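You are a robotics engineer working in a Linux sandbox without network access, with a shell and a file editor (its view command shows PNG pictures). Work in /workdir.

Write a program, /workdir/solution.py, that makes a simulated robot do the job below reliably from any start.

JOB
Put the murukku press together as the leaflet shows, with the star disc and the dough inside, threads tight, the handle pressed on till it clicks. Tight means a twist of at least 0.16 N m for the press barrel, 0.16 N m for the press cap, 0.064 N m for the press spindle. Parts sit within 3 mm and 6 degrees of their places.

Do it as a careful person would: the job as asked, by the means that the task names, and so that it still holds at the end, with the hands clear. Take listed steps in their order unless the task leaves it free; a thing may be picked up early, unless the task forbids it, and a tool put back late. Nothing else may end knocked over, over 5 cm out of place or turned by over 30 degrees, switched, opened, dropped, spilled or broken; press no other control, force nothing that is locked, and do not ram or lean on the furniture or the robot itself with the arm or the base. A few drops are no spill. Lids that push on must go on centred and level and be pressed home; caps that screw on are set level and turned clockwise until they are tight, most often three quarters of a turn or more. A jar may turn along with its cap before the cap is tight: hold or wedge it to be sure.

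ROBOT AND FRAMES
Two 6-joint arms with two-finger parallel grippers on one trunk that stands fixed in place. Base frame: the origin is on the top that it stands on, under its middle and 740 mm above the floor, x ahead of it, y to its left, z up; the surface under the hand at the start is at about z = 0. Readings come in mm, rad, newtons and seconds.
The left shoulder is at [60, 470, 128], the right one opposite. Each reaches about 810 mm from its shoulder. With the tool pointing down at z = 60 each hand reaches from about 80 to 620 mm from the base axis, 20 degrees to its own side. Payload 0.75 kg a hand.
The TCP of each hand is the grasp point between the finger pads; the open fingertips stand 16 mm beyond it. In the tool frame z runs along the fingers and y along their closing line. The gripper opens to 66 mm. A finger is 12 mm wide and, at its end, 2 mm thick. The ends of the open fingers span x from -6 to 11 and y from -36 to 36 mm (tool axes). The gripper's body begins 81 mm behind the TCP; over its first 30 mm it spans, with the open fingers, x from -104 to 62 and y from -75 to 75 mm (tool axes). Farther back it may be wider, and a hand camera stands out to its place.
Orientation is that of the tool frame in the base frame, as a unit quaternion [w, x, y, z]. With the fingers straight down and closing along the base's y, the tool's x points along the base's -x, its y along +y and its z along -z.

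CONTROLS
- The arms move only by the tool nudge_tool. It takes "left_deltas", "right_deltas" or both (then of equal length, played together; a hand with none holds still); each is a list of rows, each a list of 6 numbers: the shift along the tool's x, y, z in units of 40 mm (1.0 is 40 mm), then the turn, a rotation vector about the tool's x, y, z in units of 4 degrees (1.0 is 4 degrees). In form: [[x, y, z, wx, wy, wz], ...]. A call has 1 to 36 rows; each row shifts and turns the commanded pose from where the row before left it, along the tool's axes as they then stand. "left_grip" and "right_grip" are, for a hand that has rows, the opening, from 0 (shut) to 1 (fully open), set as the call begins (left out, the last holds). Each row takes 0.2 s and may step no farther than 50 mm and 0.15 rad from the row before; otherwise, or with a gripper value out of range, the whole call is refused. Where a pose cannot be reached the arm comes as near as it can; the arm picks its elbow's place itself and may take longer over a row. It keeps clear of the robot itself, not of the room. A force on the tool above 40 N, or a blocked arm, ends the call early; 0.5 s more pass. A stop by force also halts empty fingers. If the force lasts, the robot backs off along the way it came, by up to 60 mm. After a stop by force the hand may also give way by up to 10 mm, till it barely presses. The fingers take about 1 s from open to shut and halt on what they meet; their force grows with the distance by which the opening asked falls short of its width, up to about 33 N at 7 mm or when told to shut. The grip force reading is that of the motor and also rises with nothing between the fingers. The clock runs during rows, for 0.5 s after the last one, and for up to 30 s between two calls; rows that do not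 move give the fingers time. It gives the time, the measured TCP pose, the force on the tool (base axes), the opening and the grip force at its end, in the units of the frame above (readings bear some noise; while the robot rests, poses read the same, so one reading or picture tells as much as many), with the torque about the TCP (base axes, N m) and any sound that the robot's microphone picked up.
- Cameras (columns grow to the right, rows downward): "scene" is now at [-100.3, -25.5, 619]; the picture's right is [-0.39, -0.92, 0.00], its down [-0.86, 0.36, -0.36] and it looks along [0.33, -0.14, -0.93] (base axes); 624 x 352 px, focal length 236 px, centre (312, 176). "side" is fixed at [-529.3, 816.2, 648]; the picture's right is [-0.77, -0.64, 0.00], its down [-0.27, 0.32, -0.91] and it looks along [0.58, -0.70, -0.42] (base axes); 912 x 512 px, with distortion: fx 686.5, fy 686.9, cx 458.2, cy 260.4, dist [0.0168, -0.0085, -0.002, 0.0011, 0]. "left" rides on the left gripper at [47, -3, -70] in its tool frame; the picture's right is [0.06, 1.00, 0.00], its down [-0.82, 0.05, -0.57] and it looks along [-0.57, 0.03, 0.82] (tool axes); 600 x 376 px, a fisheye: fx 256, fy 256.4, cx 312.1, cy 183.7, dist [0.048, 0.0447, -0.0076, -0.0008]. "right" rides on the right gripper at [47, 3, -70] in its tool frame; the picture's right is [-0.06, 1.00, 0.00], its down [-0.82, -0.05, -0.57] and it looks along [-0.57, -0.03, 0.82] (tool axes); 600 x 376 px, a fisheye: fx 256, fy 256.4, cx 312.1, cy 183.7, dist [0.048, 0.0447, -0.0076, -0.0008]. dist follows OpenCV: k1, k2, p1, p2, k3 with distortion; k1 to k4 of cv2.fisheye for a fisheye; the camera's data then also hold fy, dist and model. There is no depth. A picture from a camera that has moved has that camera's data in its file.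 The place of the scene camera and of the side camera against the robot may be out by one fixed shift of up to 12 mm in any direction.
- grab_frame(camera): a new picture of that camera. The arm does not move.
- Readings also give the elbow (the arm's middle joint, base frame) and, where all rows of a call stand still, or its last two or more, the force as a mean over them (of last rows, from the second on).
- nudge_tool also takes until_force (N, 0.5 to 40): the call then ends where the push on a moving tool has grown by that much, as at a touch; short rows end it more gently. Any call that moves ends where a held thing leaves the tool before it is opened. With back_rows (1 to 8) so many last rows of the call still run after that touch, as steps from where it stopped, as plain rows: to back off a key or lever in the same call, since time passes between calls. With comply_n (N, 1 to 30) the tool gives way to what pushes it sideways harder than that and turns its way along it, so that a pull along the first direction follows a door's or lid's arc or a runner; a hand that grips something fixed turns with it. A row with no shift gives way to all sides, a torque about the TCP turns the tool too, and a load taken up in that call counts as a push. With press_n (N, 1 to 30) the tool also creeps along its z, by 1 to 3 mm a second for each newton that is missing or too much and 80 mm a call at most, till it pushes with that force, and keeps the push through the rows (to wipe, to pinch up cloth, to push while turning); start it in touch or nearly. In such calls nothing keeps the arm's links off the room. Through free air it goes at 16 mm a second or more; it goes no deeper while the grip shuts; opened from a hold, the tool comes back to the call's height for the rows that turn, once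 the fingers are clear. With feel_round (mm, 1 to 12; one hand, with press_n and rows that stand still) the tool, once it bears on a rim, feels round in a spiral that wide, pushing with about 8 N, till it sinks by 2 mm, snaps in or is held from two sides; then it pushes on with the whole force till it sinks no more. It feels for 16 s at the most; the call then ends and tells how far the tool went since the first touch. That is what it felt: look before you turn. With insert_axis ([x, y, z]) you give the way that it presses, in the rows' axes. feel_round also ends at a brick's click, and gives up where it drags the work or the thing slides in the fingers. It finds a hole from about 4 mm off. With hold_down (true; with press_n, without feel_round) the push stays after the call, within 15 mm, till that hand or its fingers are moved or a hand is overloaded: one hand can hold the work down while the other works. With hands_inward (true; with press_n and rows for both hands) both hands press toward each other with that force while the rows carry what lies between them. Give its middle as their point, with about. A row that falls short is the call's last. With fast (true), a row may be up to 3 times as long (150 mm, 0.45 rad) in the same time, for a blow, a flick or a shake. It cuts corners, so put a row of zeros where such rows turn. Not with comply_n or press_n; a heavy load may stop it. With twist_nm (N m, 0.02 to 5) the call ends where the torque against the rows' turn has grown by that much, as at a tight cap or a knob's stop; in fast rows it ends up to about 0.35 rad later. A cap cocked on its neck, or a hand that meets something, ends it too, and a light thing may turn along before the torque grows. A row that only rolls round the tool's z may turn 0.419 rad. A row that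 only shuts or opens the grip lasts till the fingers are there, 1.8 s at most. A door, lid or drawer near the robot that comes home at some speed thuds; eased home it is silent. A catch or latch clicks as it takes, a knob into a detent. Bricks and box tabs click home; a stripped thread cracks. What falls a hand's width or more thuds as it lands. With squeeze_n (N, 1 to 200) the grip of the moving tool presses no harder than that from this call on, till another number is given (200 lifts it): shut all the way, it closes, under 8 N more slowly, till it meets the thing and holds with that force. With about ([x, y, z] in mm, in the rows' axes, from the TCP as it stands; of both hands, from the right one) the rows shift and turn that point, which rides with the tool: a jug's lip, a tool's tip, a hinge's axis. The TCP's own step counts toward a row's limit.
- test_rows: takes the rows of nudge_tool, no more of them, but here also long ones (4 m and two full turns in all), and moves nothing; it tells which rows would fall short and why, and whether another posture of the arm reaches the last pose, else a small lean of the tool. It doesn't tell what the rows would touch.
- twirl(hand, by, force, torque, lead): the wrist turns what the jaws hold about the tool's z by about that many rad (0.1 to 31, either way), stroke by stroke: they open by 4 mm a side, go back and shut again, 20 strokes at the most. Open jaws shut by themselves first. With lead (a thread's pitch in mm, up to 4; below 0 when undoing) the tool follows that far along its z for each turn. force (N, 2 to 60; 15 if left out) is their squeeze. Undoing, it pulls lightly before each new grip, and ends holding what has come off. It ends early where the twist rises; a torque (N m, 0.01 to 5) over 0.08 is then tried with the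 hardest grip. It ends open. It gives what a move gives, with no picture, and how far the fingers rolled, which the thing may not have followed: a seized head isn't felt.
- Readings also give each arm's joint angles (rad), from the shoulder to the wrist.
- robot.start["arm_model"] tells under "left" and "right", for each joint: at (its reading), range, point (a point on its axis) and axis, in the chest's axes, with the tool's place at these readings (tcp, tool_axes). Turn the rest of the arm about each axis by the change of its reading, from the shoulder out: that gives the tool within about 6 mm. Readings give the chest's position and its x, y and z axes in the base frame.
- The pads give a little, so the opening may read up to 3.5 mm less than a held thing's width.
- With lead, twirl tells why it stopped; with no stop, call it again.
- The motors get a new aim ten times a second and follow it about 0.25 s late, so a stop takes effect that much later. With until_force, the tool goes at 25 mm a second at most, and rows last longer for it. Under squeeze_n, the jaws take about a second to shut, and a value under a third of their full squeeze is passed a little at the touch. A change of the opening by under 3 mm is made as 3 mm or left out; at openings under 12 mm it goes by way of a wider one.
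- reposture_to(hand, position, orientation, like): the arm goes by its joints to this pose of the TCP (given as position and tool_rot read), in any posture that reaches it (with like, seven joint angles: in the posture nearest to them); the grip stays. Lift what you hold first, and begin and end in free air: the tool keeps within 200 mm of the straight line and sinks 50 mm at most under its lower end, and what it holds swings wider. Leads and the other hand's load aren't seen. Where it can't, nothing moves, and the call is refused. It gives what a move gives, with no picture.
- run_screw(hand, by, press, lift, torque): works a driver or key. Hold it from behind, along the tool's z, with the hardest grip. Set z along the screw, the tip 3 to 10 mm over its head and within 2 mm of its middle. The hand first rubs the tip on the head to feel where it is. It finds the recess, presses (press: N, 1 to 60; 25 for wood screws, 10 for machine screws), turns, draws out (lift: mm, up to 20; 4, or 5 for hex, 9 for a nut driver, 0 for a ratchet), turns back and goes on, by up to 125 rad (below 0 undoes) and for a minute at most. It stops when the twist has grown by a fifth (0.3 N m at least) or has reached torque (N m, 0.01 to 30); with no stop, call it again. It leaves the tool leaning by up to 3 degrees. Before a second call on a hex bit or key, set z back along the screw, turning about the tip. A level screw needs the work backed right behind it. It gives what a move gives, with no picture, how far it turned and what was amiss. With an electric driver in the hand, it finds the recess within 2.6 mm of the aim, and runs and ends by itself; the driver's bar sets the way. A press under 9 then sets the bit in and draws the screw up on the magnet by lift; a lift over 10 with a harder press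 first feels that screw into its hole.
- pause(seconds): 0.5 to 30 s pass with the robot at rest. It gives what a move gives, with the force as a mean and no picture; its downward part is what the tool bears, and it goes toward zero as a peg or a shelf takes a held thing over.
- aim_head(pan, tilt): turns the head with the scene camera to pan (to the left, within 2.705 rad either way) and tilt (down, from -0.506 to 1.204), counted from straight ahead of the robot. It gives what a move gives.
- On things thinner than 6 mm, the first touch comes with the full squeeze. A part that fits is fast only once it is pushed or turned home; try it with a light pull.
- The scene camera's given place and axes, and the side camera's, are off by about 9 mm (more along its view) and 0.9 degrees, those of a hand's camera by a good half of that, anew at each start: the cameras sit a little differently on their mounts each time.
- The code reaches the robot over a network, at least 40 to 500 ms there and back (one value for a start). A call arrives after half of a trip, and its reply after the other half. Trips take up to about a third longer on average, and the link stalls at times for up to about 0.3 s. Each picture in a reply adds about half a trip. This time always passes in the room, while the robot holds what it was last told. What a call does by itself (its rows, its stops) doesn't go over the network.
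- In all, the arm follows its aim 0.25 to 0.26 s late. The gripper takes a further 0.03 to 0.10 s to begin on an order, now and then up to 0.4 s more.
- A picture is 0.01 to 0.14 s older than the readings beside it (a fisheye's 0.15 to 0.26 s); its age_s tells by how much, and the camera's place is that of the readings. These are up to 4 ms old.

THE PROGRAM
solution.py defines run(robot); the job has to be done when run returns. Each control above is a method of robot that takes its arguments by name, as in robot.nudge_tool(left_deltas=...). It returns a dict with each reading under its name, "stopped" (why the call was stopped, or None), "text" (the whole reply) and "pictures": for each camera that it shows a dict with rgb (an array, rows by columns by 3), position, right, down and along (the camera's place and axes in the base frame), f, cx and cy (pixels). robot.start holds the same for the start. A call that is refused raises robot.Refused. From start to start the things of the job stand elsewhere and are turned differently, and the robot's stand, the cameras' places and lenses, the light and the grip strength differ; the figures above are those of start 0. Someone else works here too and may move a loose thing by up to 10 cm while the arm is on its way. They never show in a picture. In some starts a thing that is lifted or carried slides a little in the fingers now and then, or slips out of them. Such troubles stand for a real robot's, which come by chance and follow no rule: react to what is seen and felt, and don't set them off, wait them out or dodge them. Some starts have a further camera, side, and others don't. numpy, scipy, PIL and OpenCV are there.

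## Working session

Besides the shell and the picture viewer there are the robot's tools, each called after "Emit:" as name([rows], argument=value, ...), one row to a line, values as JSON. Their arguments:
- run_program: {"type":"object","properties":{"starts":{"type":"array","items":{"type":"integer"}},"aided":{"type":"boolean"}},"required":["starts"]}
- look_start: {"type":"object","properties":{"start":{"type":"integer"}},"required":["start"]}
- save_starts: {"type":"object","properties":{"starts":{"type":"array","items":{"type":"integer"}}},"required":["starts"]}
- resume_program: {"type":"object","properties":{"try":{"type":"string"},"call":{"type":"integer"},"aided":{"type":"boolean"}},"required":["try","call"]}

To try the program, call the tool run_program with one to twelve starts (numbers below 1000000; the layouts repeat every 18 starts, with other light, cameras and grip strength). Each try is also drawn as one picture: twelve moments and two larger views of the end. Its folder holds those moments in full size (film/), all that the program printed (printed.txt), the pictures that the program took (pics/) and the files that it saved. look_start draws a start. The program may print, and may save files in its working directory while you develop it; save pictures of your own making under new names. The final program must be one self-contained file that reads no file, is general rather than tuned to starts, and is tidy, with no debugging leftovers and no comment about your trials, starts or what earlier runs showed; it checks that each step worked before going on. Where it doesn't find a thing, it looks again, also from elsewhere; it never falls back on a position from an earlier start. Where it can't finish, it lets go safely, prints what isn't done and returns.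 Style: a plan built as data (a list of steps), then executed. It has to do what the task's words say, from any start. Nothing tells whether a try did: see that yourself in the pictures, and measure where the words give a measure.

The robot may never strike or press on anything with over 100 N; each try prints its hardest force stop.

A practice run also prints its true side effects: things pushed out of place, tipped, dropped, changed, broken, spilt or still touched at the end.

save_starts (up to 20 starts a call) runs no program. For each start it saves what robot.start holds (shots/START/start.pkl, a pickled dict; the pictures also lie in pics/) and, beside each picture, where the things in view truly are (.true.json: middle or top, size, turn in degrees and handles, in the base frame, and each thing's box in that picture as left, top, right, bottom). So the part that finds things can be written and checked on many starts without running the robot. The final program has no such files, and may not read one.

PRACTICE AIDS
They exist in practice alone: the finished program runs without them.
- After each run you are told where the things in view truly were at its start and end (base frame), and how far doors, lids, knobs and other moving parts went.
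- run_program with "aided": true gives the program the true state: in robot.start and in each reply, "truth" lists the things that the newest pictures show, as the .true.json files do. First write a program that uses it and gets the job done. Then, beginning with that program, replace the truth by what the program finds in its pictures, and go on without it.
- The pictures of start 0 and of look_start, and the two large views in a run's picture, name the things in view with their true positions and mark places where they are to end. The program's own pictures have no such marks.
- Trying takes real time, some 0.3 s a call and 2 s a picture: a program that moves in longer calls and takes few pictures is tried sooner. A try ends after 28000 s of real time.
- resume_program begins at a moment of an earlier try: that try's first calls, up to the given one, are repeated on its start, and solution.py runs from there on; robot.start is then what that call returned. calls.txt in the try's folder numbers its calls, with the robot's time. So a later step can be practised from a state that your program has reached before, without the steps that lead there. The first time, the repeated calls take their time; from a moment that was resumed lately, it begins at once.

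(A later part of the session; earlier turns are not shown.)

```bash
cd /workdir && python3 -c "
import cv2, numpy as np
ims=[cv2.imread(f'shots/{i}/pics/000_side.png') for i in (10,13,14,17)]
print([i.shape for i in ims])
h=min(i.shape[0] for i in ims); w=min(i.shape[1] for i in ims)
ims=[i[:h,:w] for i in ims]
cv2.imwrite('v/sides.png',np.vstack([np.hstack(ims[:2]),np.hstack(ims[2:])]))
im=cv2.imread('shots/14/pics/000_scene.png')[0:175,310:570]
cv2.imwrite('v/leaf.png',cv2.resize(im,None,fx=5,fy=5,interpolation=cv2.INTER_CUBIC))
import pickle
for i in range(18):
    s=pickle.load(open(f'shots/{i}/start.pkl','rb'))
    p=s['pictures']
    print(i,p['side']['position'],p['side']['rgb'].shape,p['side']['f'],p['left']['f'],p['left']['cx'],p['left']['cy'],p['left']['dist'],p['right']['f'],p['left']['rgb'].shape, s['left_tool_rot'], s['right_tool_rot'])
"
```

```text
[(512, 912, 3), (512, 912, 3), (512, 912, 3), (512, 912, 3)]
0 [-529.3  816.2  648. ] (512, 912, 3) 686.5 256.0 312.1 183.7 [ 0.048   0.0447 -0.0076 -0.0008] 256.0 (376, 600, 3) [-0.009, 0.001, 1.0, 0.008] [-0.007, -0.004, 1.0, -0.008]
1 [-447.  -519.1  498.3] (512, 912, 3) 686.5 256.0 312.1 183.7 [ 0.048   0.0447 -0.0076 -0.0008] 256.0 (376, 600, 3) [-0.007, 0.003, 1.0, 0.01] [-0.006, -0.004, 1.0, -0.009]
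2 [-619.8  768.5  557.4] (512, 912, 3) 686.5 256.0 312.1 183.7 [ 0.048   0.0447 -0.0076 -0.0008] 256.0 (376, 600, 3) [-0.007, 0.004, 1.0, 0.01] [-0.007, -0.003, 1.0, -0.008]
3 [-278.   609.8  355.8] (512, 912, 3) 636.7 256.0 312.1 183.7 [ 0.048   0.0447 -0.0076 -0.0008] 256.0 (376, 600, 3) [-0.009, 0.002, 1.0, 0.008] [-0.006, -0.004, 1.0, -0.009]
4 [-490.4  419.   451.9] (512, 912, 3) 664.1 256.0 312.1 183.7 [ 0.048   0.0447 -0.0076 -0.0008] 256.0 (376, 600, 3) [-0.007, 0.003, 1.0, 0.009] [-0.005, -0.005, 1.0, -0.009]
5 [-494.5 -401.8  498.9] (512, 912, 3) 611.7 256.0 312.1 183.7 [ 0.048   0.0447 -0.0076 -0.0008] 256.0 (376, 600, 3) [-0.009, 0.0, 1.0, 0.007] [-0.005, -0.005, 1.0, -0.01]
6 [-409.9 -640.9  359.9] (512, 912, 3) 653.7 256.0 312.1 183.7 [ 0.048   0.0447 -0.0076 -0.0008] 256.0 (376, 600, 3) [-0.01, 0.001, 1.0, 0.003] [-0.006, -0.006, 1.0, -0.011]
7 [-248.  -724.7  415.2] (512, 912, 3) 681.7 256.0 312.1 183.7 [ 0.048   0.0447 -0.0076 -0.0008] 256.0 (376, 600, 3) [-0.01, 0.002, 1.0, 0.005] [-0.005, -0.004, 1.0, -0.011]
8 [-207.8 -660.7  489.5] (512, 912, 3) 566.1 256.0 312.1 183.7 [ 0.048   0.0447 -0.0076 -0.0008] 256.0 (376, 600, 3) [-0.008, 0.002, 1.0, 0.006] [-0.008, -0.006, 1.0, -0.009]
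9 [-484.9  403.3  471.6] (512, 912, 3) 686.5 256.0 312.1 183.7 [ 0.048   0.0447 -0.0076 -0.0008] 256.0 (376, 600, 3) [-0.007, 0.002, 1.0, 0.009] [-0.008, -0.005, 1.0, -0.01]
10 [-306.3 -812.5  353.9] (512, 912, 3) 686.5 256.0 312.1 183.7 [ 0.048   0.0447 -0.0076 -0.0008] 256.0 (376, 600, 3) [-0.009, -0.001, 1.0, 0.004] [-0.01, -0.003, 1.0, 0.0]
11 [-265.3  613.3  356.8] (512, 912, 3) 634.2 256.0 312.1 183.7 [ 0.048   0.0447 -0.0076 -0.0008] 256.0 (376, 600, 3) [-0.007, 0.004, 1.0, 0.008] [-0.007, -0.002, 1.0, -0.009]
12 [-533.3 -502.5  314.3] (512, 912, 3) 677.0 256.0 312.1 183.7 [ 0.048   0.0447 -0.0076 -0.0008] 256.0 (376, 600, 3) [-0.01, 0.0, 1.0, 0.004] [-0.006, -0.004, 1.0, -0.011]
13 [ -648.2 -1009.3   511.8] (512, 912, 3) 686.5 256.0 312.1 183.7 [ 0.048   0.0447 -0.0076 -0.0008] 256.0 (376, 600, 3) [-0.009, 0.0, 1.0, 0.002] [-0.01, -0.004, 1.0, -0.001]
14 [-651.6 -420.8  476.3] (512, 912, 3) 686.5 256.0 312.1 183.7 [ 0.048   0.0447 -0.0076 -0.0008] 256.0 (376, 600, 3) [-0.01, -0.001, 1.0, 0.001] [-0.01, 0.003, 1.0, 0.0]
15 [-456.9 -673.2  535.5] (512, 912, 3) 686.5 256.0 312.1 183.7 [ 0.048   0.0447 -0.0076 -0.0008] 256.0 (376, 600, 3) [-0.01, 0.001, 1.0, 0.0] [-0.01, -0.004, 1.0, -0.001]
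16 [-340.7  574.4  484.9] (512, 912, 3) 616.9 256.0 312.1 183.7 [ 0.048   0.0447 -0.0076 -0.0008] 256.0 (376, 600, 3) [-0.006, 0.001, 1.0, 0.008] [-0.009, -0.004, 1.0, -0.009]
17 [-629.5 -513.8  326.1] (512, 912, 3) 686.5 256.0 312.1 183.7 [ 0.048   0.0447 -0.0076 -0.0008] 256.0 (376, 600, 3) [-0.01, -0.001, 1.0, 0.002] [-0.011, 0.002, 1.0, -0.001]
```

View /workdir/v/sides.png

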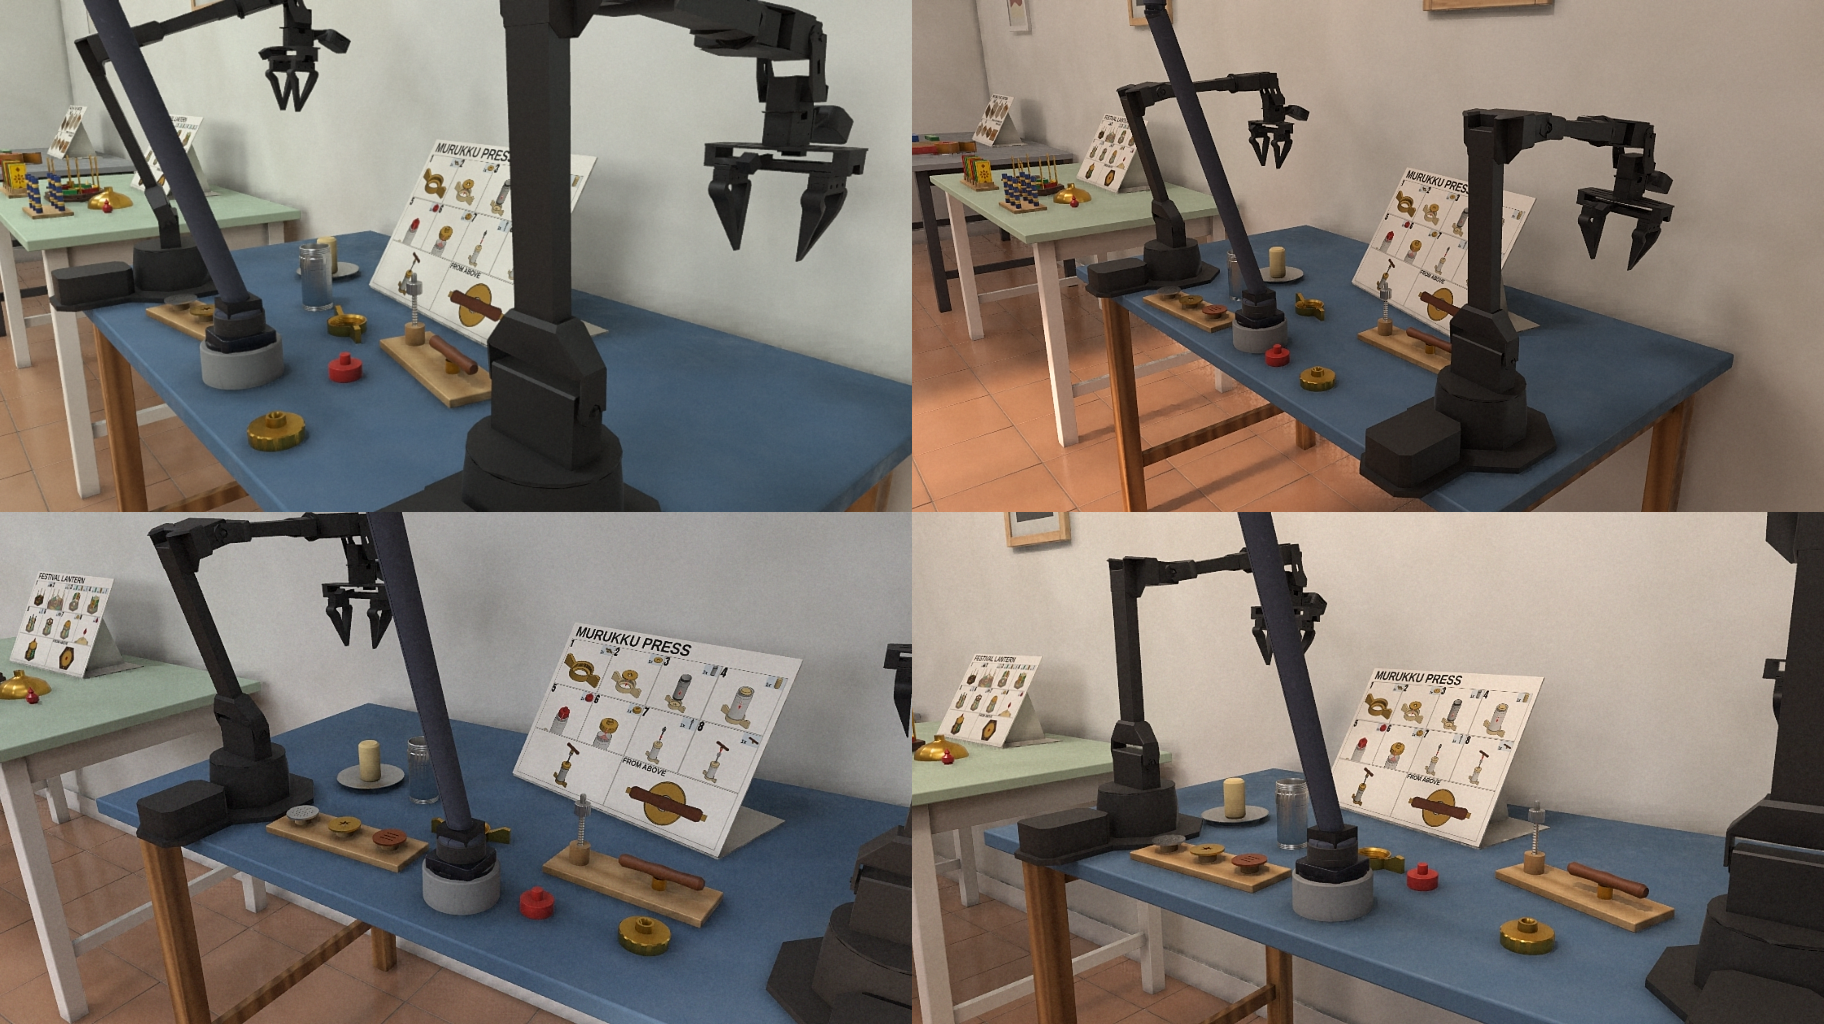

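View /workdir/v/leaf.png

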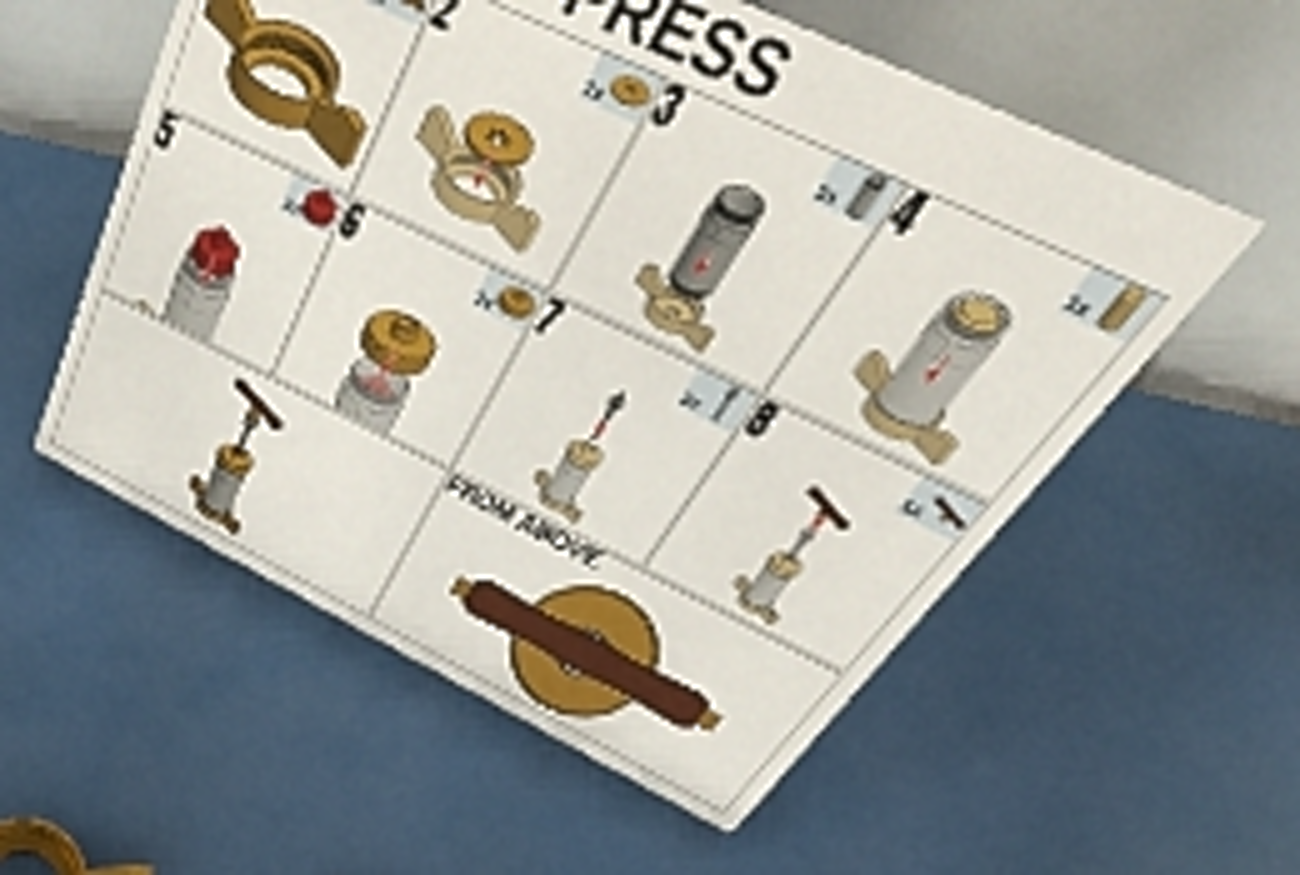

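```bash
cd /workdir && cat > solution.py <<'EOF'
import numpy as np, time, os
from scipy.spatial.transform import Rotation as Rot
def qR(q): return Rot.from_quat([q[1],q[2],q[3],q[0]]).as_matrix()
def Rq(R):
    q=Rot.from_matrix(R).as_quat(); return [float(q[3]),float(q[0]),float(q[1]),float(q[2])]
DOWN=np.diag([-1.,1,-1])
def ori(yaw=0,pitch=0):
    return Rot.from_euler('z',yaw,degrees=True).as_matrix()@Rot.from_euler('y',-pitch,degrees=True).as_matrix()@DOWN
def rows(p0,R0,p1,R1,step=30,rstep=0.14):
    rv=Rot.from_matrix(R0.T@R1).as_rotvec()
    n=int(max(1,np.ceil(np.linalg.norm(p1-p0)/step),np.ceil(np.linalg.norm(rv)/rstep)))
    out=[]
    for i in range(n):
        R=R0@Rot.from_rotvec(rv*i/n).as_matrix()
        out.append(list(R.T@(p1-p0)/n/40)+list(np.degrees(rv/n)/4))
    return [[float(x) for x in r] for r in out]
def run(robot):
    print(os.getcwd(), [m for m in dir(robot) if not m.startswith('_')])
    r=robot.start
    print(r.keys()); print(r.get('truth'))
    def show(r,h): print(r['time_s'],r[h+'_position'],r[h+'_tool_rot'],r[h+'_force'],r['stopped'],list(r.get('pictures',{})))
    for k in range(3):
        r=robot.nudge_tool(right_deltas=[[0]*6]*2); show(r,'right')
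    print(r['text'])
    for d in [0.025]*4+[-0.025]*8+[0.25,-0.25]:
        r=robot.nudge_tool(right_deltas=[[d,0,0,0,0,0]]); print(d*40,end=' ');show(r,'right')
    def go(h,p,R):
        nonlocal r
        rr=rows(np.array(r[h+'_position']),qR(r[h+'_tool_rot']),np.array(p,float),R)
        t=robot.test_rows(**{h+'_deltas':rr}); print('TEST',t)
        r=robot.nudge_tool(**{h+'_deltas':rr}); print('go',p,end=' '); show(r,h)
    go('right',[250,-247,160],ori(0))
    g=robot.grab_frame(camera='right'); print(g.keys(), g['text'])
    go('right',[215,-247,110],ori(0,40)); robot.grab_frame(camera='right')
    go('right',[200,-247,160],ori(0,0))
    go('right',[200,-340,100],ori(0,0)); robot.grab_frame(camera='right')
    go('right',[68,-217,70],ori(0,0)); robot.grab_frame(camera='right')
    go('right',[15,-290,70],ori(90,0)); robot.grab_frame(camera='right')
    go('right',[125,-150,100],ori(45,0))
    go('right',[125,-76,60],ori(45,0)); robot.grab_frame(camera='right')
    go('left',[250,200,200],ori(0,0))
    go('left',[179,141,140],ori(-45,0)); robot.grab_frame(camera='left')
    go('left',[70,207,140],ori(-45,0))
    go('left',[70,207,65],ori(-45,0)); robot.grab_frame(camera='left')
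    go('left',[70,207,160],ori(-45,0))
    go('left',[230,140,200],ori(0,40)); robot.grab_frame(camera='left')
    go('right',[125,-150,200],ori(45,0))
    go('right',[290,-50,130],ori(0,20)); robot.grab_frame(camera='right')
    print(r['text'])
    r=robot.aim_head(pan=0,tilt=1.2); print(r['text'],list(r['pictures']))
EOF
```

```text
(no output)
```

Emit:
run_program(starts=[0], aided=true)

```text
start 0: the program ran to its end; ended at 49 s after 60 calls; force stops 0; side effects: none; picture: runs/002_start0/film.png
truly, at the start (base frame, mm): press foot ring middle [119.0, -76.0, 12.0], turned -119.0 degrees; star disc middle [66.0, 207.0, 28.0], turned -91.0 degrees; roll of dough middle [239.0, 274.0, 40.0], turned -86.0 degrees; press piston middle [68.0, -217.0, 16.0], turned -105.0 degrees; press barrel middle [179.0, 141.0, 53.0], turned -104.0 degrees; press cap middle [6.0, -296.0, 13.0], turned -81.0 degrees; press spindle middle [261.0, -247.0, 63.0], turned -103.0 degrees; press handle middle [235.0, -359.0, 28.0], turned -103.0 degrees; murukku press leaflet middle [423.0, 54.0, 133.0], turned -90.0 degrees; steel saucer middle [239.0, 274.0, 6.0], turned -86.0 degrees; spindle holder middle [244.0, -320.0, 19.0], turned -103.0 degrees; fine-hole disc middle [68.0, 290.0, 28.0], turned -91.0 degrees; ribbon disc middle [65.0, 124.0, 28.0], turned -91.0 degrees; disc holder middle [66.0, 207.0, 13.0], turned -91.0 degrees
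truly, at the end (base frame, mm): press foot ring middle [119.0, -76.0, 12.0], turned -119.0 degrees; star disc middle [66.0, 207.0, 28.0], turned -91.0 degrees; roll of dough middle [239.0, 274.0, 40.0], turned -86.0 degrees; press piston middle [151.0, -174.0, 16.0], turned -102.0 degrees; press barrel middle [179.0, 141.0, 53.0], turned -104.0 degrees; press cap middle [6.0, -296.0, 13.0], turned -81.0 degrees; press spindle middle [261.0, -247.0, 63.0], turned -103.0 degrees; press handle middle [235.0, -359.0, 28.0], turned -103.0 degrees; murukku press leaflet middle [423.0, 54.0, 133.0], turned -90.0 degrees; steel saucer middle [239.0, 274.0, 6.0], turned -86.0 degrees; ribbon disc middle [65.0, 124.0, 28.0], turned -91.0 degrees; disc holder middle [66.0, 207.0, 13.0], turned -91.0 degrees; fine-hole disc middle [68.0, 290.0, 28.0], turned -91.0 degrees; spindle holder middle [244.0, -320.0, 19.0], turned -103.0 degrees
p_z': [12.0, 45.0]}, {'name': 'steel saucer', 'centre': [239.0, 274.0, 6.0], 'size': [122.0, 122.0, 12.0], 'yaw': -86.0, 'tilt': 0, 'foot_top_z': [0.0, 12.0]}, {'name': 'ribbon disc', 'centre': [65.0, 124.0, 28.0], 'size': [49.0, 48.0, 3.0], 'yaw': -91.0, 'tilt': 0, 'foot_top_z': [26.0, 29.0]}, {'name': 'murukku press leaflet', 'centre': [423.0, 54.0, 133.0], 'size': [420.0, 193.0, 265.0], 'yaw': -90.0, 'tilt': 0, 'foot_top_z': [0.0, 265.0]}, {'name': 'disc holder', 'centre': [66.0, 207.0, 13.0], 'size': [250.0, 80.0, 26.0], 'yaw': -91.0, 'tilt': 0, 'foot_top_z': [0.0, 26.0]}, {'name': 'fine-hole disc', 'centre': [68.0, 290.0, 28.0], 'size': [49.0, 49.0, 3.0], 'yaw': -91.0, 'tilt': 0, 'foot_top_z': [26.0, 29.0]}, {'name': 'spindle holder', 'centre': [244.0, -320.0, 19.0], 'size': [220.0, 80.0, 38.0], 'yaw': -103.0, 'tilt': 0, 'foot_top_z': [0.0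, 38.0]}], 'pictures': {}}
go [290, -50, 130] 47.6 [289.6, -48.7, 136.2] [0.17, -0.004, 0.985, 0.007] [-1.3, -2.8, -0.6] None []
time_s: 47.6
left_position: [231.2, 141.6, 206.1]
left_tool_rot: [0.34, 0.0, 0.94, -0.004]
left_force: [0.0, 2.3, -0.3]
left_torque: [-0.04, 0.03, -0.04]
left_width: 66.0
left_gripper_force: 0.1
left_joint angles: [1.438, -0.07, 0.0, 1.881, -0.717, 1.295, 1.632]
left_elbow: [65.1, 432.0, 431.1]
right_position: [289.6, -48.7, 136.2]
right_tool_rot: [0.17, -0.004, 0.985, 0.007]
right_force: [-1.3, -2.8, -0.6]
right_torque: [-0.05, 0.01, 0.02]
right_width: 66.0
right_gripper_force: 0.0
right_joint angles: [1.199, 0.339, 0.0, 1.456, -0.332, 1.222, 1.286]
right_elbow: [117.1, -325.0, 391.0]
right joints allow a turn about the tool's z of: [1.745, -4.363]
chest position: [-0.1, 0.0, 128.1]
chest axes: [[1.0, 0.0, 0.0], [0.0, 1.0, 0.0], [0.0, 0.0, 1.0]]
head pan, tilt: [-0.403, 1.201]
time_s: 49.2
left_position: [231.2, 141.6, 206.1]
left_tool_rot: [0.34, 0.0, 0.94, -0.004]
left_force: [-0.2, 2.4, 0.0]
left_torque: [0.0, 0.04, -0.03]
left_width: 66.0
left_gripper_force: 0.1
left_joint angles: [1.438, -0.07, 0.0, 1.881, -0.717, 1.295, 1.632]
left_elbow: [65.1, 432.0, 431.1]
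right_position: [289.8, -48.4, 136.4]
right_tool_rot: [0.17, -0.003, 0.985, 0.008]
right_force: [-1.0, -3.9, -0.3]
right_torque: [-0.01, -0.01, 0.04]
right_width: 66.0
right_gripper_force: 0.0
right_joint angles: [1.199, 0.339, 0.0, 1.456, -0.332, 1.222, 1.288]
right_elbow: [117.1, -325.0, 391.0]
chest position: [-0.1, 0.0, 128.1]
chest axes: [[1.0, 0.0, 0.0], [0.0, 1.0, 0.0], [0.0, 0.0, 1.0]]
head pan, tilt: [-0.002, 1.201] []
```

```bash
cd /workdir; ls runs/002_start0 runs/002_start0/pics; cut -c1-330 runs/002_start0/printed.txt | grep -v "^TEST" | head -80; grep -A0 "^TEST" runs/002_start0/printed.txt | cut -c1-300; head -5 runs/002_start0/calls.txt | cut -c1-200
```

```text
runs/002_start0:
calls.txt
film
film.png
pics
printed.txt
solution.py

runs/002_start0/pics:
000_left.json
000_left.png
000_right.json
000_right.png
000_scene.json
000_scene.png
000_side.json
000_side.png
023_right.json
023_right.png
026_right.json
026_right.png
032_right.json
032_right.png
035_right.json
035_right.png
039_right.json
039_right.png
044_right.json
044_right.png
050_left.json
050_left.png
056_left.json
056_left.png
061_left.json
061_left.png
067_right.json
067_right.png
/workdir/runs/002_start0 ['Refused', 'start']
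dict_keys(['stopped', 'text', 'time_s', 'left_position', 'left_tool_rot', 'left_force', 'left_torque', 'left_width', 'left_gripper_force', 'left_joint angles', 'left_elbow', 'right_position', 'right_tool_rot', 'right_force', 'right_torque', 'right_width', 'right_gripper_force', 'right_joint angles', 'right_elbow', 'chest positio
[{'name': 'press foot ring', 'centre': [119.0, -76.0, 12.0], 'size': [124.0, 60.0, 24.0], 'yaw': -119.0, 'tilt': 0, 'foot_top_z': [0.0, 24.0]}, {'name': 'star disc', 'centre': [66.0, 207.0, 28.0], 'size': [49.0, 49.0, 3.0], 'yaw': -91.0, 'tilt': 0, 'foot_top_z': [26.0, 29.0]}, {'name': 'roll of dough', 'centre': [239.0, 274.0, 4
1.5 [318.4, -151.2, 210.2] [-0.007, -0.004, 1.0, -0.009] [-0.3, -1.0, -0.6] None []
2.6 [318.4, -151.2, 210.2] [-0.007, -0.004, 1.0, -0.009] [-0.9, -0.2, -0.1] None []
3.6 [318.4, -151.2, 210.2] [-0.007, -0.004, 1.0, -0.009] [0.2, -1.2, -0.6] None []
time_s: 3.6
left_position: [364.4, 203.7, 209.7]
left_tool_rot: [-0.009, 0.002, 1.0, 0.009]
left_force: [-1.2, -0.2, -0.9]
left_mean force: [-0.81, 0.71, -0.56]
left_torque: [0.02, -0.07, 0.01]
left_width: 66.0
left_gripper_force: 0.0
left_joint angles: [0.719, 0.171, 0.0, 1.414, 0.002, 1.583, 0.716]
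left_elbow: [142.1, 398.0, 414.0]
right_position: [318.4, -151.2, 210.2]
right_tool_rot: [-0.007, -0.004, 1.0, -0.009]
right_force: [0.2, -1.2, -0.6]
right_mean force: [-0.62, -1.31, -0.46]
right_torque: [0.03, 0.0, 0.03]
right_width: 66.0
right_gripper_force: 0.1
right_joint angles: [0.89, 0.188, 0.0, 1.388, 0.0, 1.588, 0.881]
right_elbow: [131.9, -381.2, 411.1]
right joints allow a turn about the tool's z of: [2.094, -3.84]
chest position: [-0.1, 0.0, 128.1]
chest axes: [[1.0, 0.0, 0.0], [0.0, 1.0, 0.0], [0.0, 0.0, 1.0]]
head pan, tilt: [-0.403, 1.201]
1.0 4.4 [318.4, -151.2, 210.2] [-0.007, -0.004, 1.0, -0.009] [0.1, -0.2, -0.3] None []
1.0 5.2 [318.0, -150.9, 210.2] [-0.007, -0.004, 1.0, -0.009] [0.4, 0.0, -0.1] None []
1.0 6.1 [317.5, -150.7, 210.2] [-0.007, -0.004, 1.0, -0.01] [1.0, 0.8, -0.2] None []
1.0 6.9 [316.5, -150.2, 209.6] [-0.007, -0.004, 1.0, -0.01] [2.8, 2.0, 1.8] None []
-1.0 7.7 [316.6, -150.2, 209.6] [-0.007, -0.004, 1.0, -0.01] [1.4, 1.4, 1.1] None []
-1.0 8.6 [316.6, -150.1, 209.6] [-0.007, -0.004, 1.0, -0.01] [0.3, -0.9, 0.9] None []
-1.0 9.4 [316.6, -150.1, 209.6] [-0.007, -0.004, 1.0, -0.01] [-1.4, -1.1, -0.5] None []
-1.0 10.2 [316.6, -150.1, 209.6] [-0.007, -0.004, 1.0, -0.01] [-1.1, -0.9, -0.3] None []
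-1.0 11.1 [317.4, -150.6, 210.1] [-0.007, -0.004, 1.0, -0.01] [-1.6, -1.8, -1.1] None []
-1.0 11.9 [317.4, -150.6, 210.1] [-0.007, -0.004, 1.0, -0.01] [-2.2, -2.4, -1.4] None []
-1.0 12.7 [317.8, -151.0, 210.1] [-0.007, -0.004, 1.0, -0.01] [-1.7, -0.9, -0.8] None []
-1.0 13.6 [318.5, -150.6, 210.2] [-0.007, -0.004, 1.0, -0.01] [-2.4, -2.4, -0.8] None []
10.0 14.4 [315.4, -150.4, 206.4] [-0.01, -0.004, 1.0, -0.013] [2.0, 3.4, 1.7] None []
-10.0 15.2 [319.7, -150.1, 210.2] [-0.006, -0.004, 1.0, -0.008] [-2.1, -3.1, -0.5] None []
go [250, -247, 160] 17.0 [252.7, -243.9, 159.5] [-0.002, -0.003, 1.0, -0.003] [0.8, 2.6, 0.9] None []
dict_keys(['stopped', 'text', 'taken', 'truth', 'pictures']) taken
go [215, -247, 110] 19.2 [216.9, -249.7, 114.8] [0.343, 0.009, 0.939, 0.007] [0.6, 0.3, 1.2] None []
go [200, -247, 160] 21.4 [195.3, -249.2, 155.4] [0.005, -0.006, 1.0, -0.007] [-1.1, -2.0, -0.9] None []
go [200, -340, 100] 22.9 [202.1, -337.3, 101.6] [-0.002, 0.003, 1.0, 0.003] [1.3, 1.4, 0.6] None []
go [68, -217, 70] 25.2 [69.7, -223.1, 67.4] [0.002, 0.0, 1.0, -0.004] [0.9, -3.3, 0.2] None []
go [15, -290, 70] 28.6 [16.6, -281.9, 70.9] [0.003, -0.702, 0.712, 0.001] [0.4, 1.6, -1.0] None []
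go [125, -150, 100] 30.8 [118.8, -153.4, 99.0] [-0.002, -0.395, 0.919, -0.001] [-0.4, -1.6, 0.4] None []
go [125, -76, 60] 32.2 [127.5, -79.7, 60.4] [-0.001, -0.379, 0.926, -0.004] [-0.4, -3.1, 0.6] None []
go [250, 200, 200] 33.9 [250.0, 197.2, 199.2] [-0.001, 0.0, 1.0, 0.002] [1.1, -2.2, 0.8] None []
go [179, 141, 140] 35.9 [183.2, 143.3, 144.3] [0.011, 0.378, 0.926, -0.004] [0.0, -0.9, 0.5] None []
go [70, 207, 140] 37.8 [68.7, 208.6, 138.0] [0.0, 0.387, 0.922, 0.006] [0.5, -2.5, 0.6] None []
go [70, 207, 65] 39.2 [67.8, 204.4, 69.7] [0.001, 0.384, 0.923, -0.005] [-0.2, 0.1, 1.0] None []
go [70, 207, 160] 40.9 [67.7, 211.4, 148.3] [-0.008, 0.383, 0.923, 0.012] [-1.2, 0.1, -1.3] None []
go [230, 140, 200] 43.3 [230.6, 142.1, 205.8] [0.339, 0.0, 0.941, -0.004] [0.2, 2.5, -1.5] None []
go [125, -150, 200] 45.4 [122.8, -149.1, 191.4] [-0.004, -0.383, 0.924, -0.006] [0.3, 0.0, -1.4] None []
go [290, -50, 130] 47.6 [289.6, -48.7, 136.2] [0.17, -0.004, 0.985, 0.007] [-1.3, -2.8, -0.6] None []
time_s: 47.6
left_position: [231.2, 141.6, 206.1]
left_tool_rot: [0.34, 0.0, 0.94, -0.004]
left_force: [0.0, 2.3, -0.3]
left_torque: [-0.04, 0.03, -0.04]
left_width: 66.0
left_gripper_force: 0.1
left_joint angles: [1.438, -0.07, 0.0, 1.881, -0.717, 1.295, 1.632]
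left_elbow: [65.1, 432.0, 431.1]
right_position: [289.6, -48.7, 136.2]
right_tool_rot: [0.17, -0.004, 0.985, 0.007]
right_force: [-1.3, -2.8, -0.6]
right_torque: [-0.05, 0.01, 0.02]
right_width: 66.0
right_gripper_force: 0.0
right_joint angles: [1.199, 0.339, 0.0, 1.456, -0.332, 1.222, 1.286]
right_elbow: [117.1, -325.0, 391.0]
right joints allow a turn about the tool's z of: [1.745, -4.363]
chest position: [-0.1, 0.0, 128.1]
chest axes: [[1.0, 0.0, 0.0], [0.0, 1.0, 0.0], [0.0, 0.0, 1.0]]
TEST {'stopped': None, 'text': 'every row is in reach', 'every row is in reach': '', 'truth': [{'name': 'press foot ring', 'centre': [119.0, -76.0, 12.0], 'size': [124.0, 60.0, 24.0], 'yaw': -119.0, 'tilt': 0, 'foot_top_z': [0.0, 24.0]}, {'name': 'star disc', 'centre': [66.0, 207.0, 28.0], 'size': [
--
TEST {'stopped': None, 'text': 'every row is in reach', 'every row is in reach': '', 'truth': [{'name': 'press foot ring', 'centre': [119.0, -76.0, 12.0], 'size': [124.0, 60.0, 24.0], 'yaw': -119.0, 'tilt': 0, 'foot_top_z': [0.0, 24.0]}, {'name': 'star disc', 'centre': [66.0, 207.0, 28.0], 'size': [
--
TEST {'stopped': None, 'text': 'every row is in reach', 'every row is in reach': '', 'truth': [{'name': 'press foot ring', 'centre': [119.0, -76.0, 12.0], 'size': [124.0, 60.0, 24.0], 'yaw': -119.0, 'tilt': 0, 'foot_top_z': [0.0, 24.0]}, {'name': 'star disc', 'centre': [66.0, 207.0, 28.0], 'size': [
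--
TEST {'stopped': None, 'text': 'every row is in reach', 'every row is in reach': '', 'truth': [{'name': 'press foot ring', 'centre': [119.0, -76.0, 12.0], 'size': [124.0, 60.0, 24.0], 'yaw': -119.0, 'tilt': 0, 'foot_top_z': [0.0, 24.0]}, {'name': 'star disc', 'centre': [66.0, 207.0, 28.0], 'size': [
--
TEST {'stopped': None, 'text': 'every row is in reach', 'every row is in reach': '', 'truth': [{'name': 'press foot ring', 'centre': [119.0, -76.0, 12.0], 'size': [124.0, 60.0, 24.0], 'yaw': -119.0, 'tilt': 0, 'foot_top_z': [0.0, 24.0]}, {'name': 'star disc', 'centre': [66.0, 207.0, 28.0], 'size': [
--
TEST {'stopped': None, 'text': 'every row is in reach', 'every row is in reach': '', 'truth': [{'name': 'press foot ring', 'centre': [119.0, -76.0, 12.0], 'size': [124.0, 60.0, 24.0], 'yaw': -119.0, 'tilt': 0, 'foot_top_z': [0.0, 24.0]}, {'name': 'star disc', 'centre': [66.0, 207.0, 28.0], 'size': [
--
TEST {'stopped': None, 'text': 'every row is in reach', 'every row is in reach': '', 'truth': [{'name': 'press foot ring', 'centre': [119.0, -76.0, 12.0], 'size': [124.0, 60.0, 24.0], 'yaw': -119.0, 'tilt': 0, 'foot_top_z': [0.0, 24.0]}, {'name': 'star disc', 'centre': [66.0, 207.0, 28.0], 'size': [
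--
TEST {'stopped': None, 'text': 'every row is in reach', 'every row is in reach': '', 'truth': [{'name': 'press foot ring', 'centre': [119.0, -76.0, 12.0], 'size': [124.0, 60.0, 24.0], 'yaw': -119.0, 'tilt': 0, 'foot_top_z': [0.0, 24.0]}, {'name': 'star disc', 'centre': [66.0, 207.0, 28.0], 'size': [
--
TEST {'stopped': None, 'text': 'every row is in reach', 'every row is in reach': '', 'truth': [{'name': 'press foot ring', 'centre': [119.0, -76.0, 12.0], 'size': [124.0, 60.0, 24.0], 'yaw': -119.0, 'tilt': 0, 'foot_top_z': [0.0, 24.0]}, {'name': 'star disc', 'centre': [66.0, 207.0, 28.0], 'size': [
--
TEST {'stopped': None, 'text': 'every row is in reach', 'every row is in reach': '', 'truth': [{'name': 'press foot ring', 'centre': [119.0, -76.0, 12.0], 'size': [124.0, 60.0, 24.0], 'yaw': -119.0, 'tilt': 0, 'foot_top_z': [0.0, 24.0]}, {'name': 'star disc', 'centre': [66.0, 207.0, 28.0], 'size': [
--
TEST {'stopped': None, 'text': 'every row is in reach', 'every row is in reach': '', 'truth': [{'name': 'press foot ring', 'centre': [119.0, -76.0, 12.0], 'size': [124.0, 60.0, 24.0], 'yaw': -119.0, 'tilt': 0, 'foot_top_z': [0.0, 24.0]}, {'name': 'star disc', 'centre': [66.0, 207.0, 28.0], 'size': [
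--
TEST {'stopped': None, 'text': 'every row is in reach', 'every row is in reach': '', 'truth': [{'name': 'press foot ring', 'centre': [119.0, -76.0, 12.0], 'size': [124.0, 60.0, 24.0], 'yaw': -119.0, 'tilt': 0, 'foot_top_z': [0.0, 24.0]}, {'name': 'star disc', 'centre': [66.0, 207.0, 28.0], 'size': [
--
TEST {'stopped': None, 'text': 'every row is in reach', 'every row is in reach': '', 'truth': [{'name': 'press foot ring', 'centre': [119.0, -76.0, 12.0], 'size': [124.0, 60.0, 24.0], 'yaw': -119.0, 'tilt': 0, 'foot_top_z': [0.0, 24.0]}, {'name': 'star disc', 'centre': [66.0, 207.0, 28.0], 'size': [
--
TEST {'stopped': None, 'text': 'every row is in reach', 'every row is in reach': '', 'truth': [{'name': 'press foot ring', 'centre': [119.0, -76.0, 12.0], 'size': [124.0, 60.0, 24.0], 'yaw': -119.0, 'tilt': 0, 'foot_top_z': [0.0, 24.0]}, {'name': 'star disc', 'centre': [66.0, 207.0, 28.0], 'size': [
--
TEST {'stopped': None, 'text': 'every row is in reach', 'every row is in reach': '', 'truth': [{'name': 'press foot ring', 'centre': [119.0, -76.0, 12.0], 'size': [124.0, 60.0, 24.0], 'yaw': -119.0, 'tilt': 0, 'foot_top_z': [0.0, 24.0]}, {'name': 'star disc', 'centre': [66.0, 207.0, 28.0], 'size': [
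--
TEST {'stopped': None, 'text': 'every row is in reach', 'every row is in reach': '', 'truth': [{'name': 'press foot ring', 'centre': [119.0, -76.0, 12.0], 'size': [124.0, 60.0, 24.0], 'yaw': -119.0, 'tilt': 0, 'foot_top_z': [0.0, 24.0]}, {'name': 'star disc', 'centre': [66.0, 207.0, 28.0], 'size': [
1 1.5 s nudge_tool
2 2.6 s nudge_tool
3 3.6 s nudge_tool
4 4.4 s nudge_tool
5 5.2 s nudge_tool
```

```bash
cd /workdir && cat > mont.py <<'EOF'
#!/usr/bin/env python3
"""usage: mont.py out cols scale files...  (file may have @x0,y0,x1,y1 crop)"""
import sys, cv2, numpy as np, os
out,cols,sc=sys.argv[1],int(sys.argv[2]),float(sys.argv[3])
ims=[]
for f in sys.argv[4:]:
    crop=None
    if '@' in f: f,c=f.split('@'); crop=[int(x) for x in c.split(',')]
    im=cv2.imread(f)
    if crop: im=im[crop[1]:crop[3],crop[0]:crop[2]]
    im=cv2.resize(im,None,fx=sc,fy=sc,interpolation=cv2.INTER_CUBIC if sc>1 else cv2.INTER_AREA)
    cv2.putText(im,os.path.basename(f)[:-4],(3,14),0,0.45,(0,255,255),1)
    ims.append(im)
h=max(i.shape[0] for i in ims); w=max(i.shape[1] for i in ims)
ims=[cv2.copyMakeBorder(i,0,h-i.shape[0],0,w-i.shape[1],cv2.BORDER_CONSTANT) for i in ims]
while len(ims)%cols: ims.append(np.zeros_like(ims[0]))
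cv2.imwrite(out,np.vstack([np.hstack(ims[j:j+cols]) for j in range(0,len(ims),cols)]))
EOF
chmod +x mont.py; cd runs/002_start0/pics; ../../../mont.py /workdir/v/a.png 3 1 0[2-6]*.png
```

```text
(no output)
```

View /workdir/v/a.png

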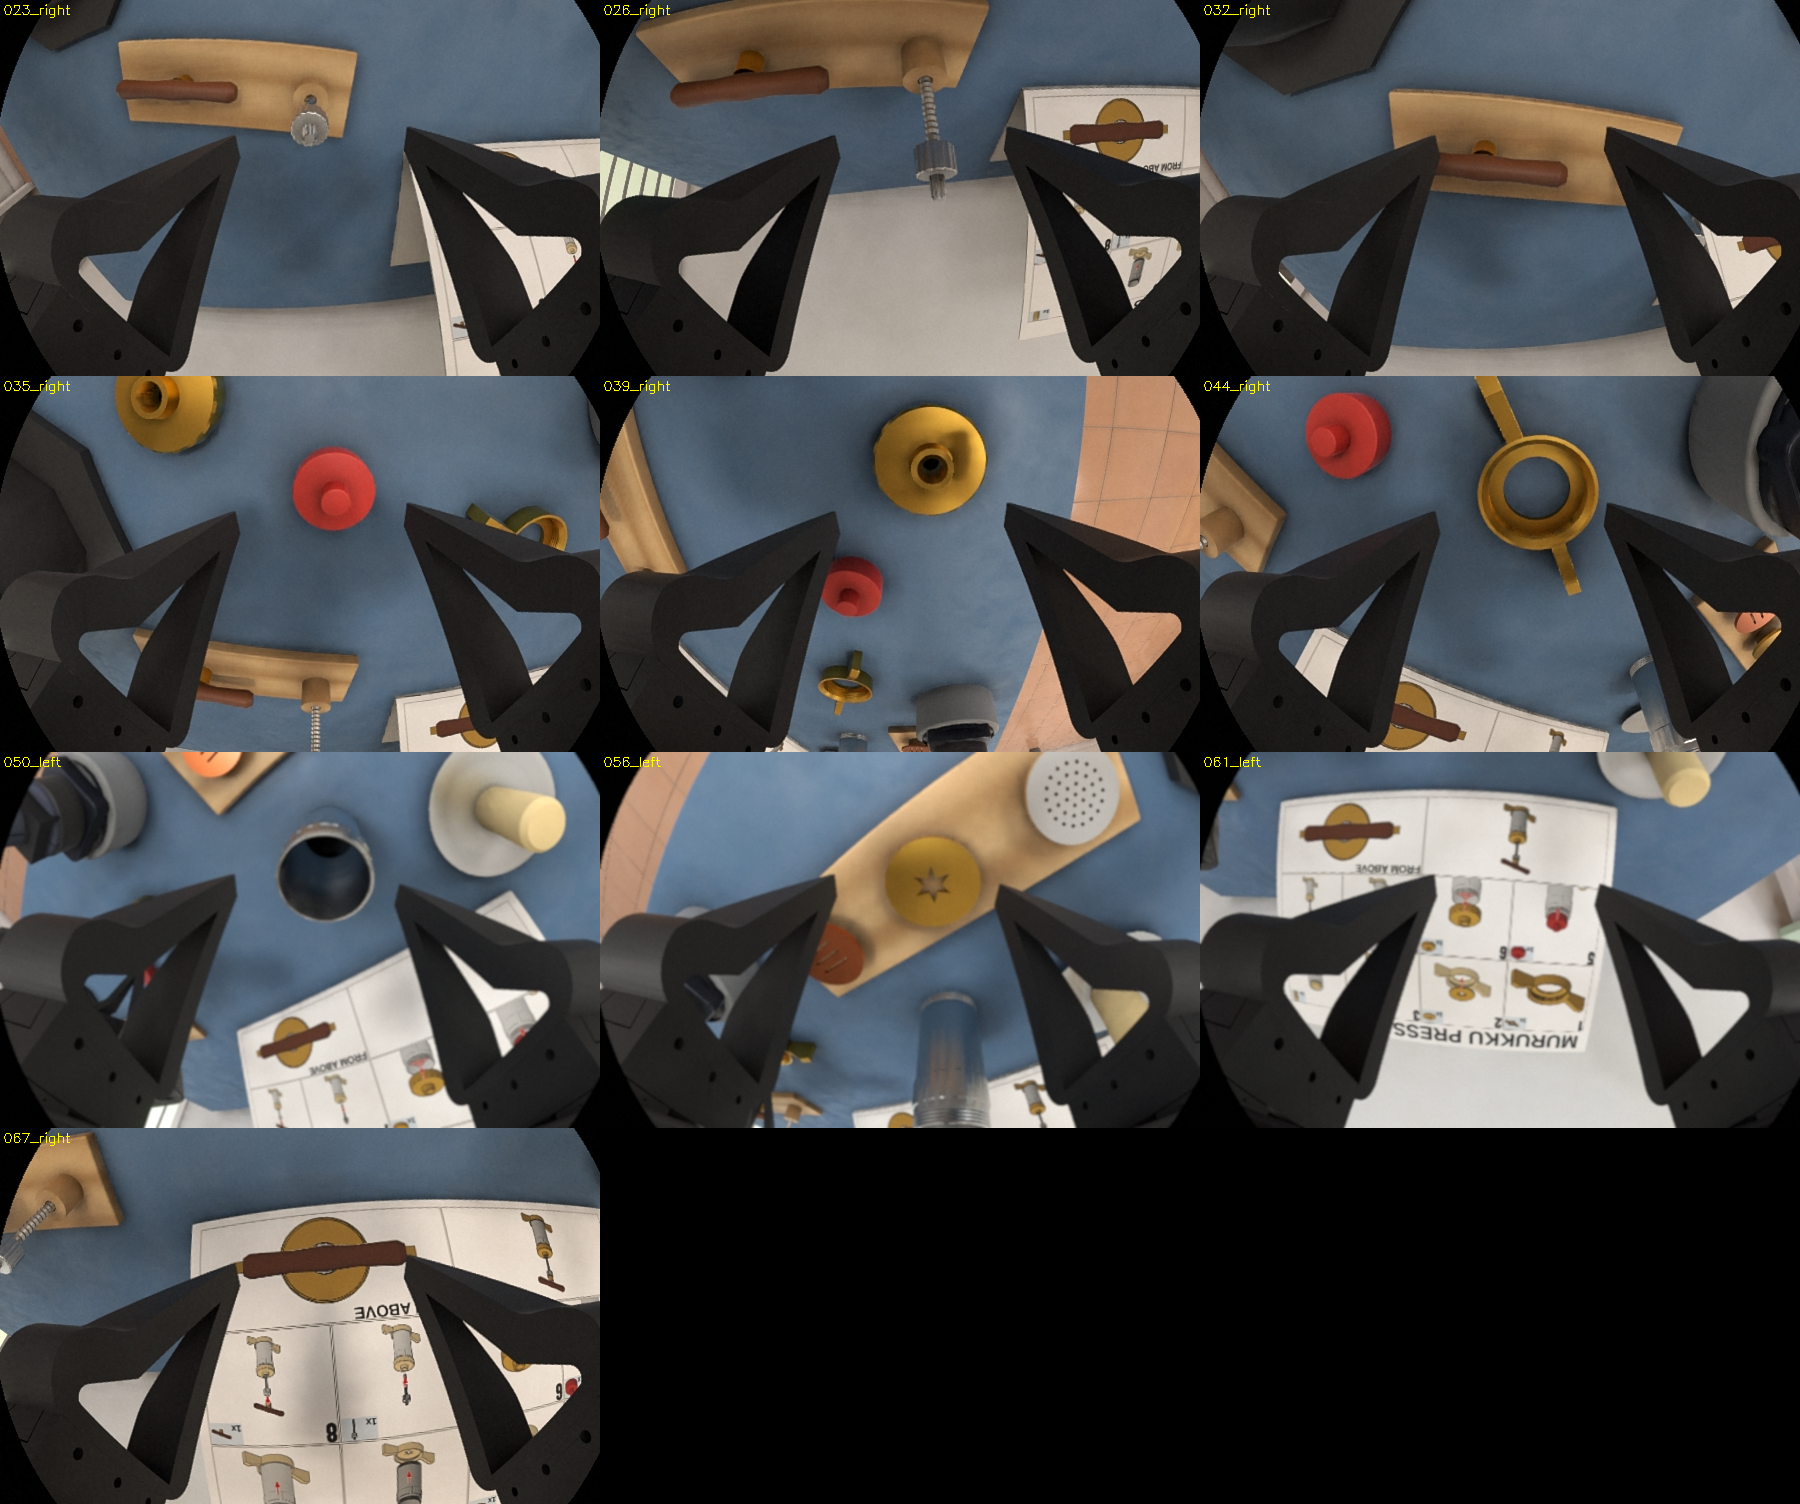

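```bash
cd /workdir/runs/002_start0/pics; ../../../mont.py /workdir/v/a.png 3 3.2 026_right.png@250,25,410,210 023_right.png@230,20,390,180 044_right.png@260,0,420,185 039_right.png@250,0,410,160 067_right.png@230,195,450,376 026_right.png@65,20,235,130
```

```text
(no output)
```

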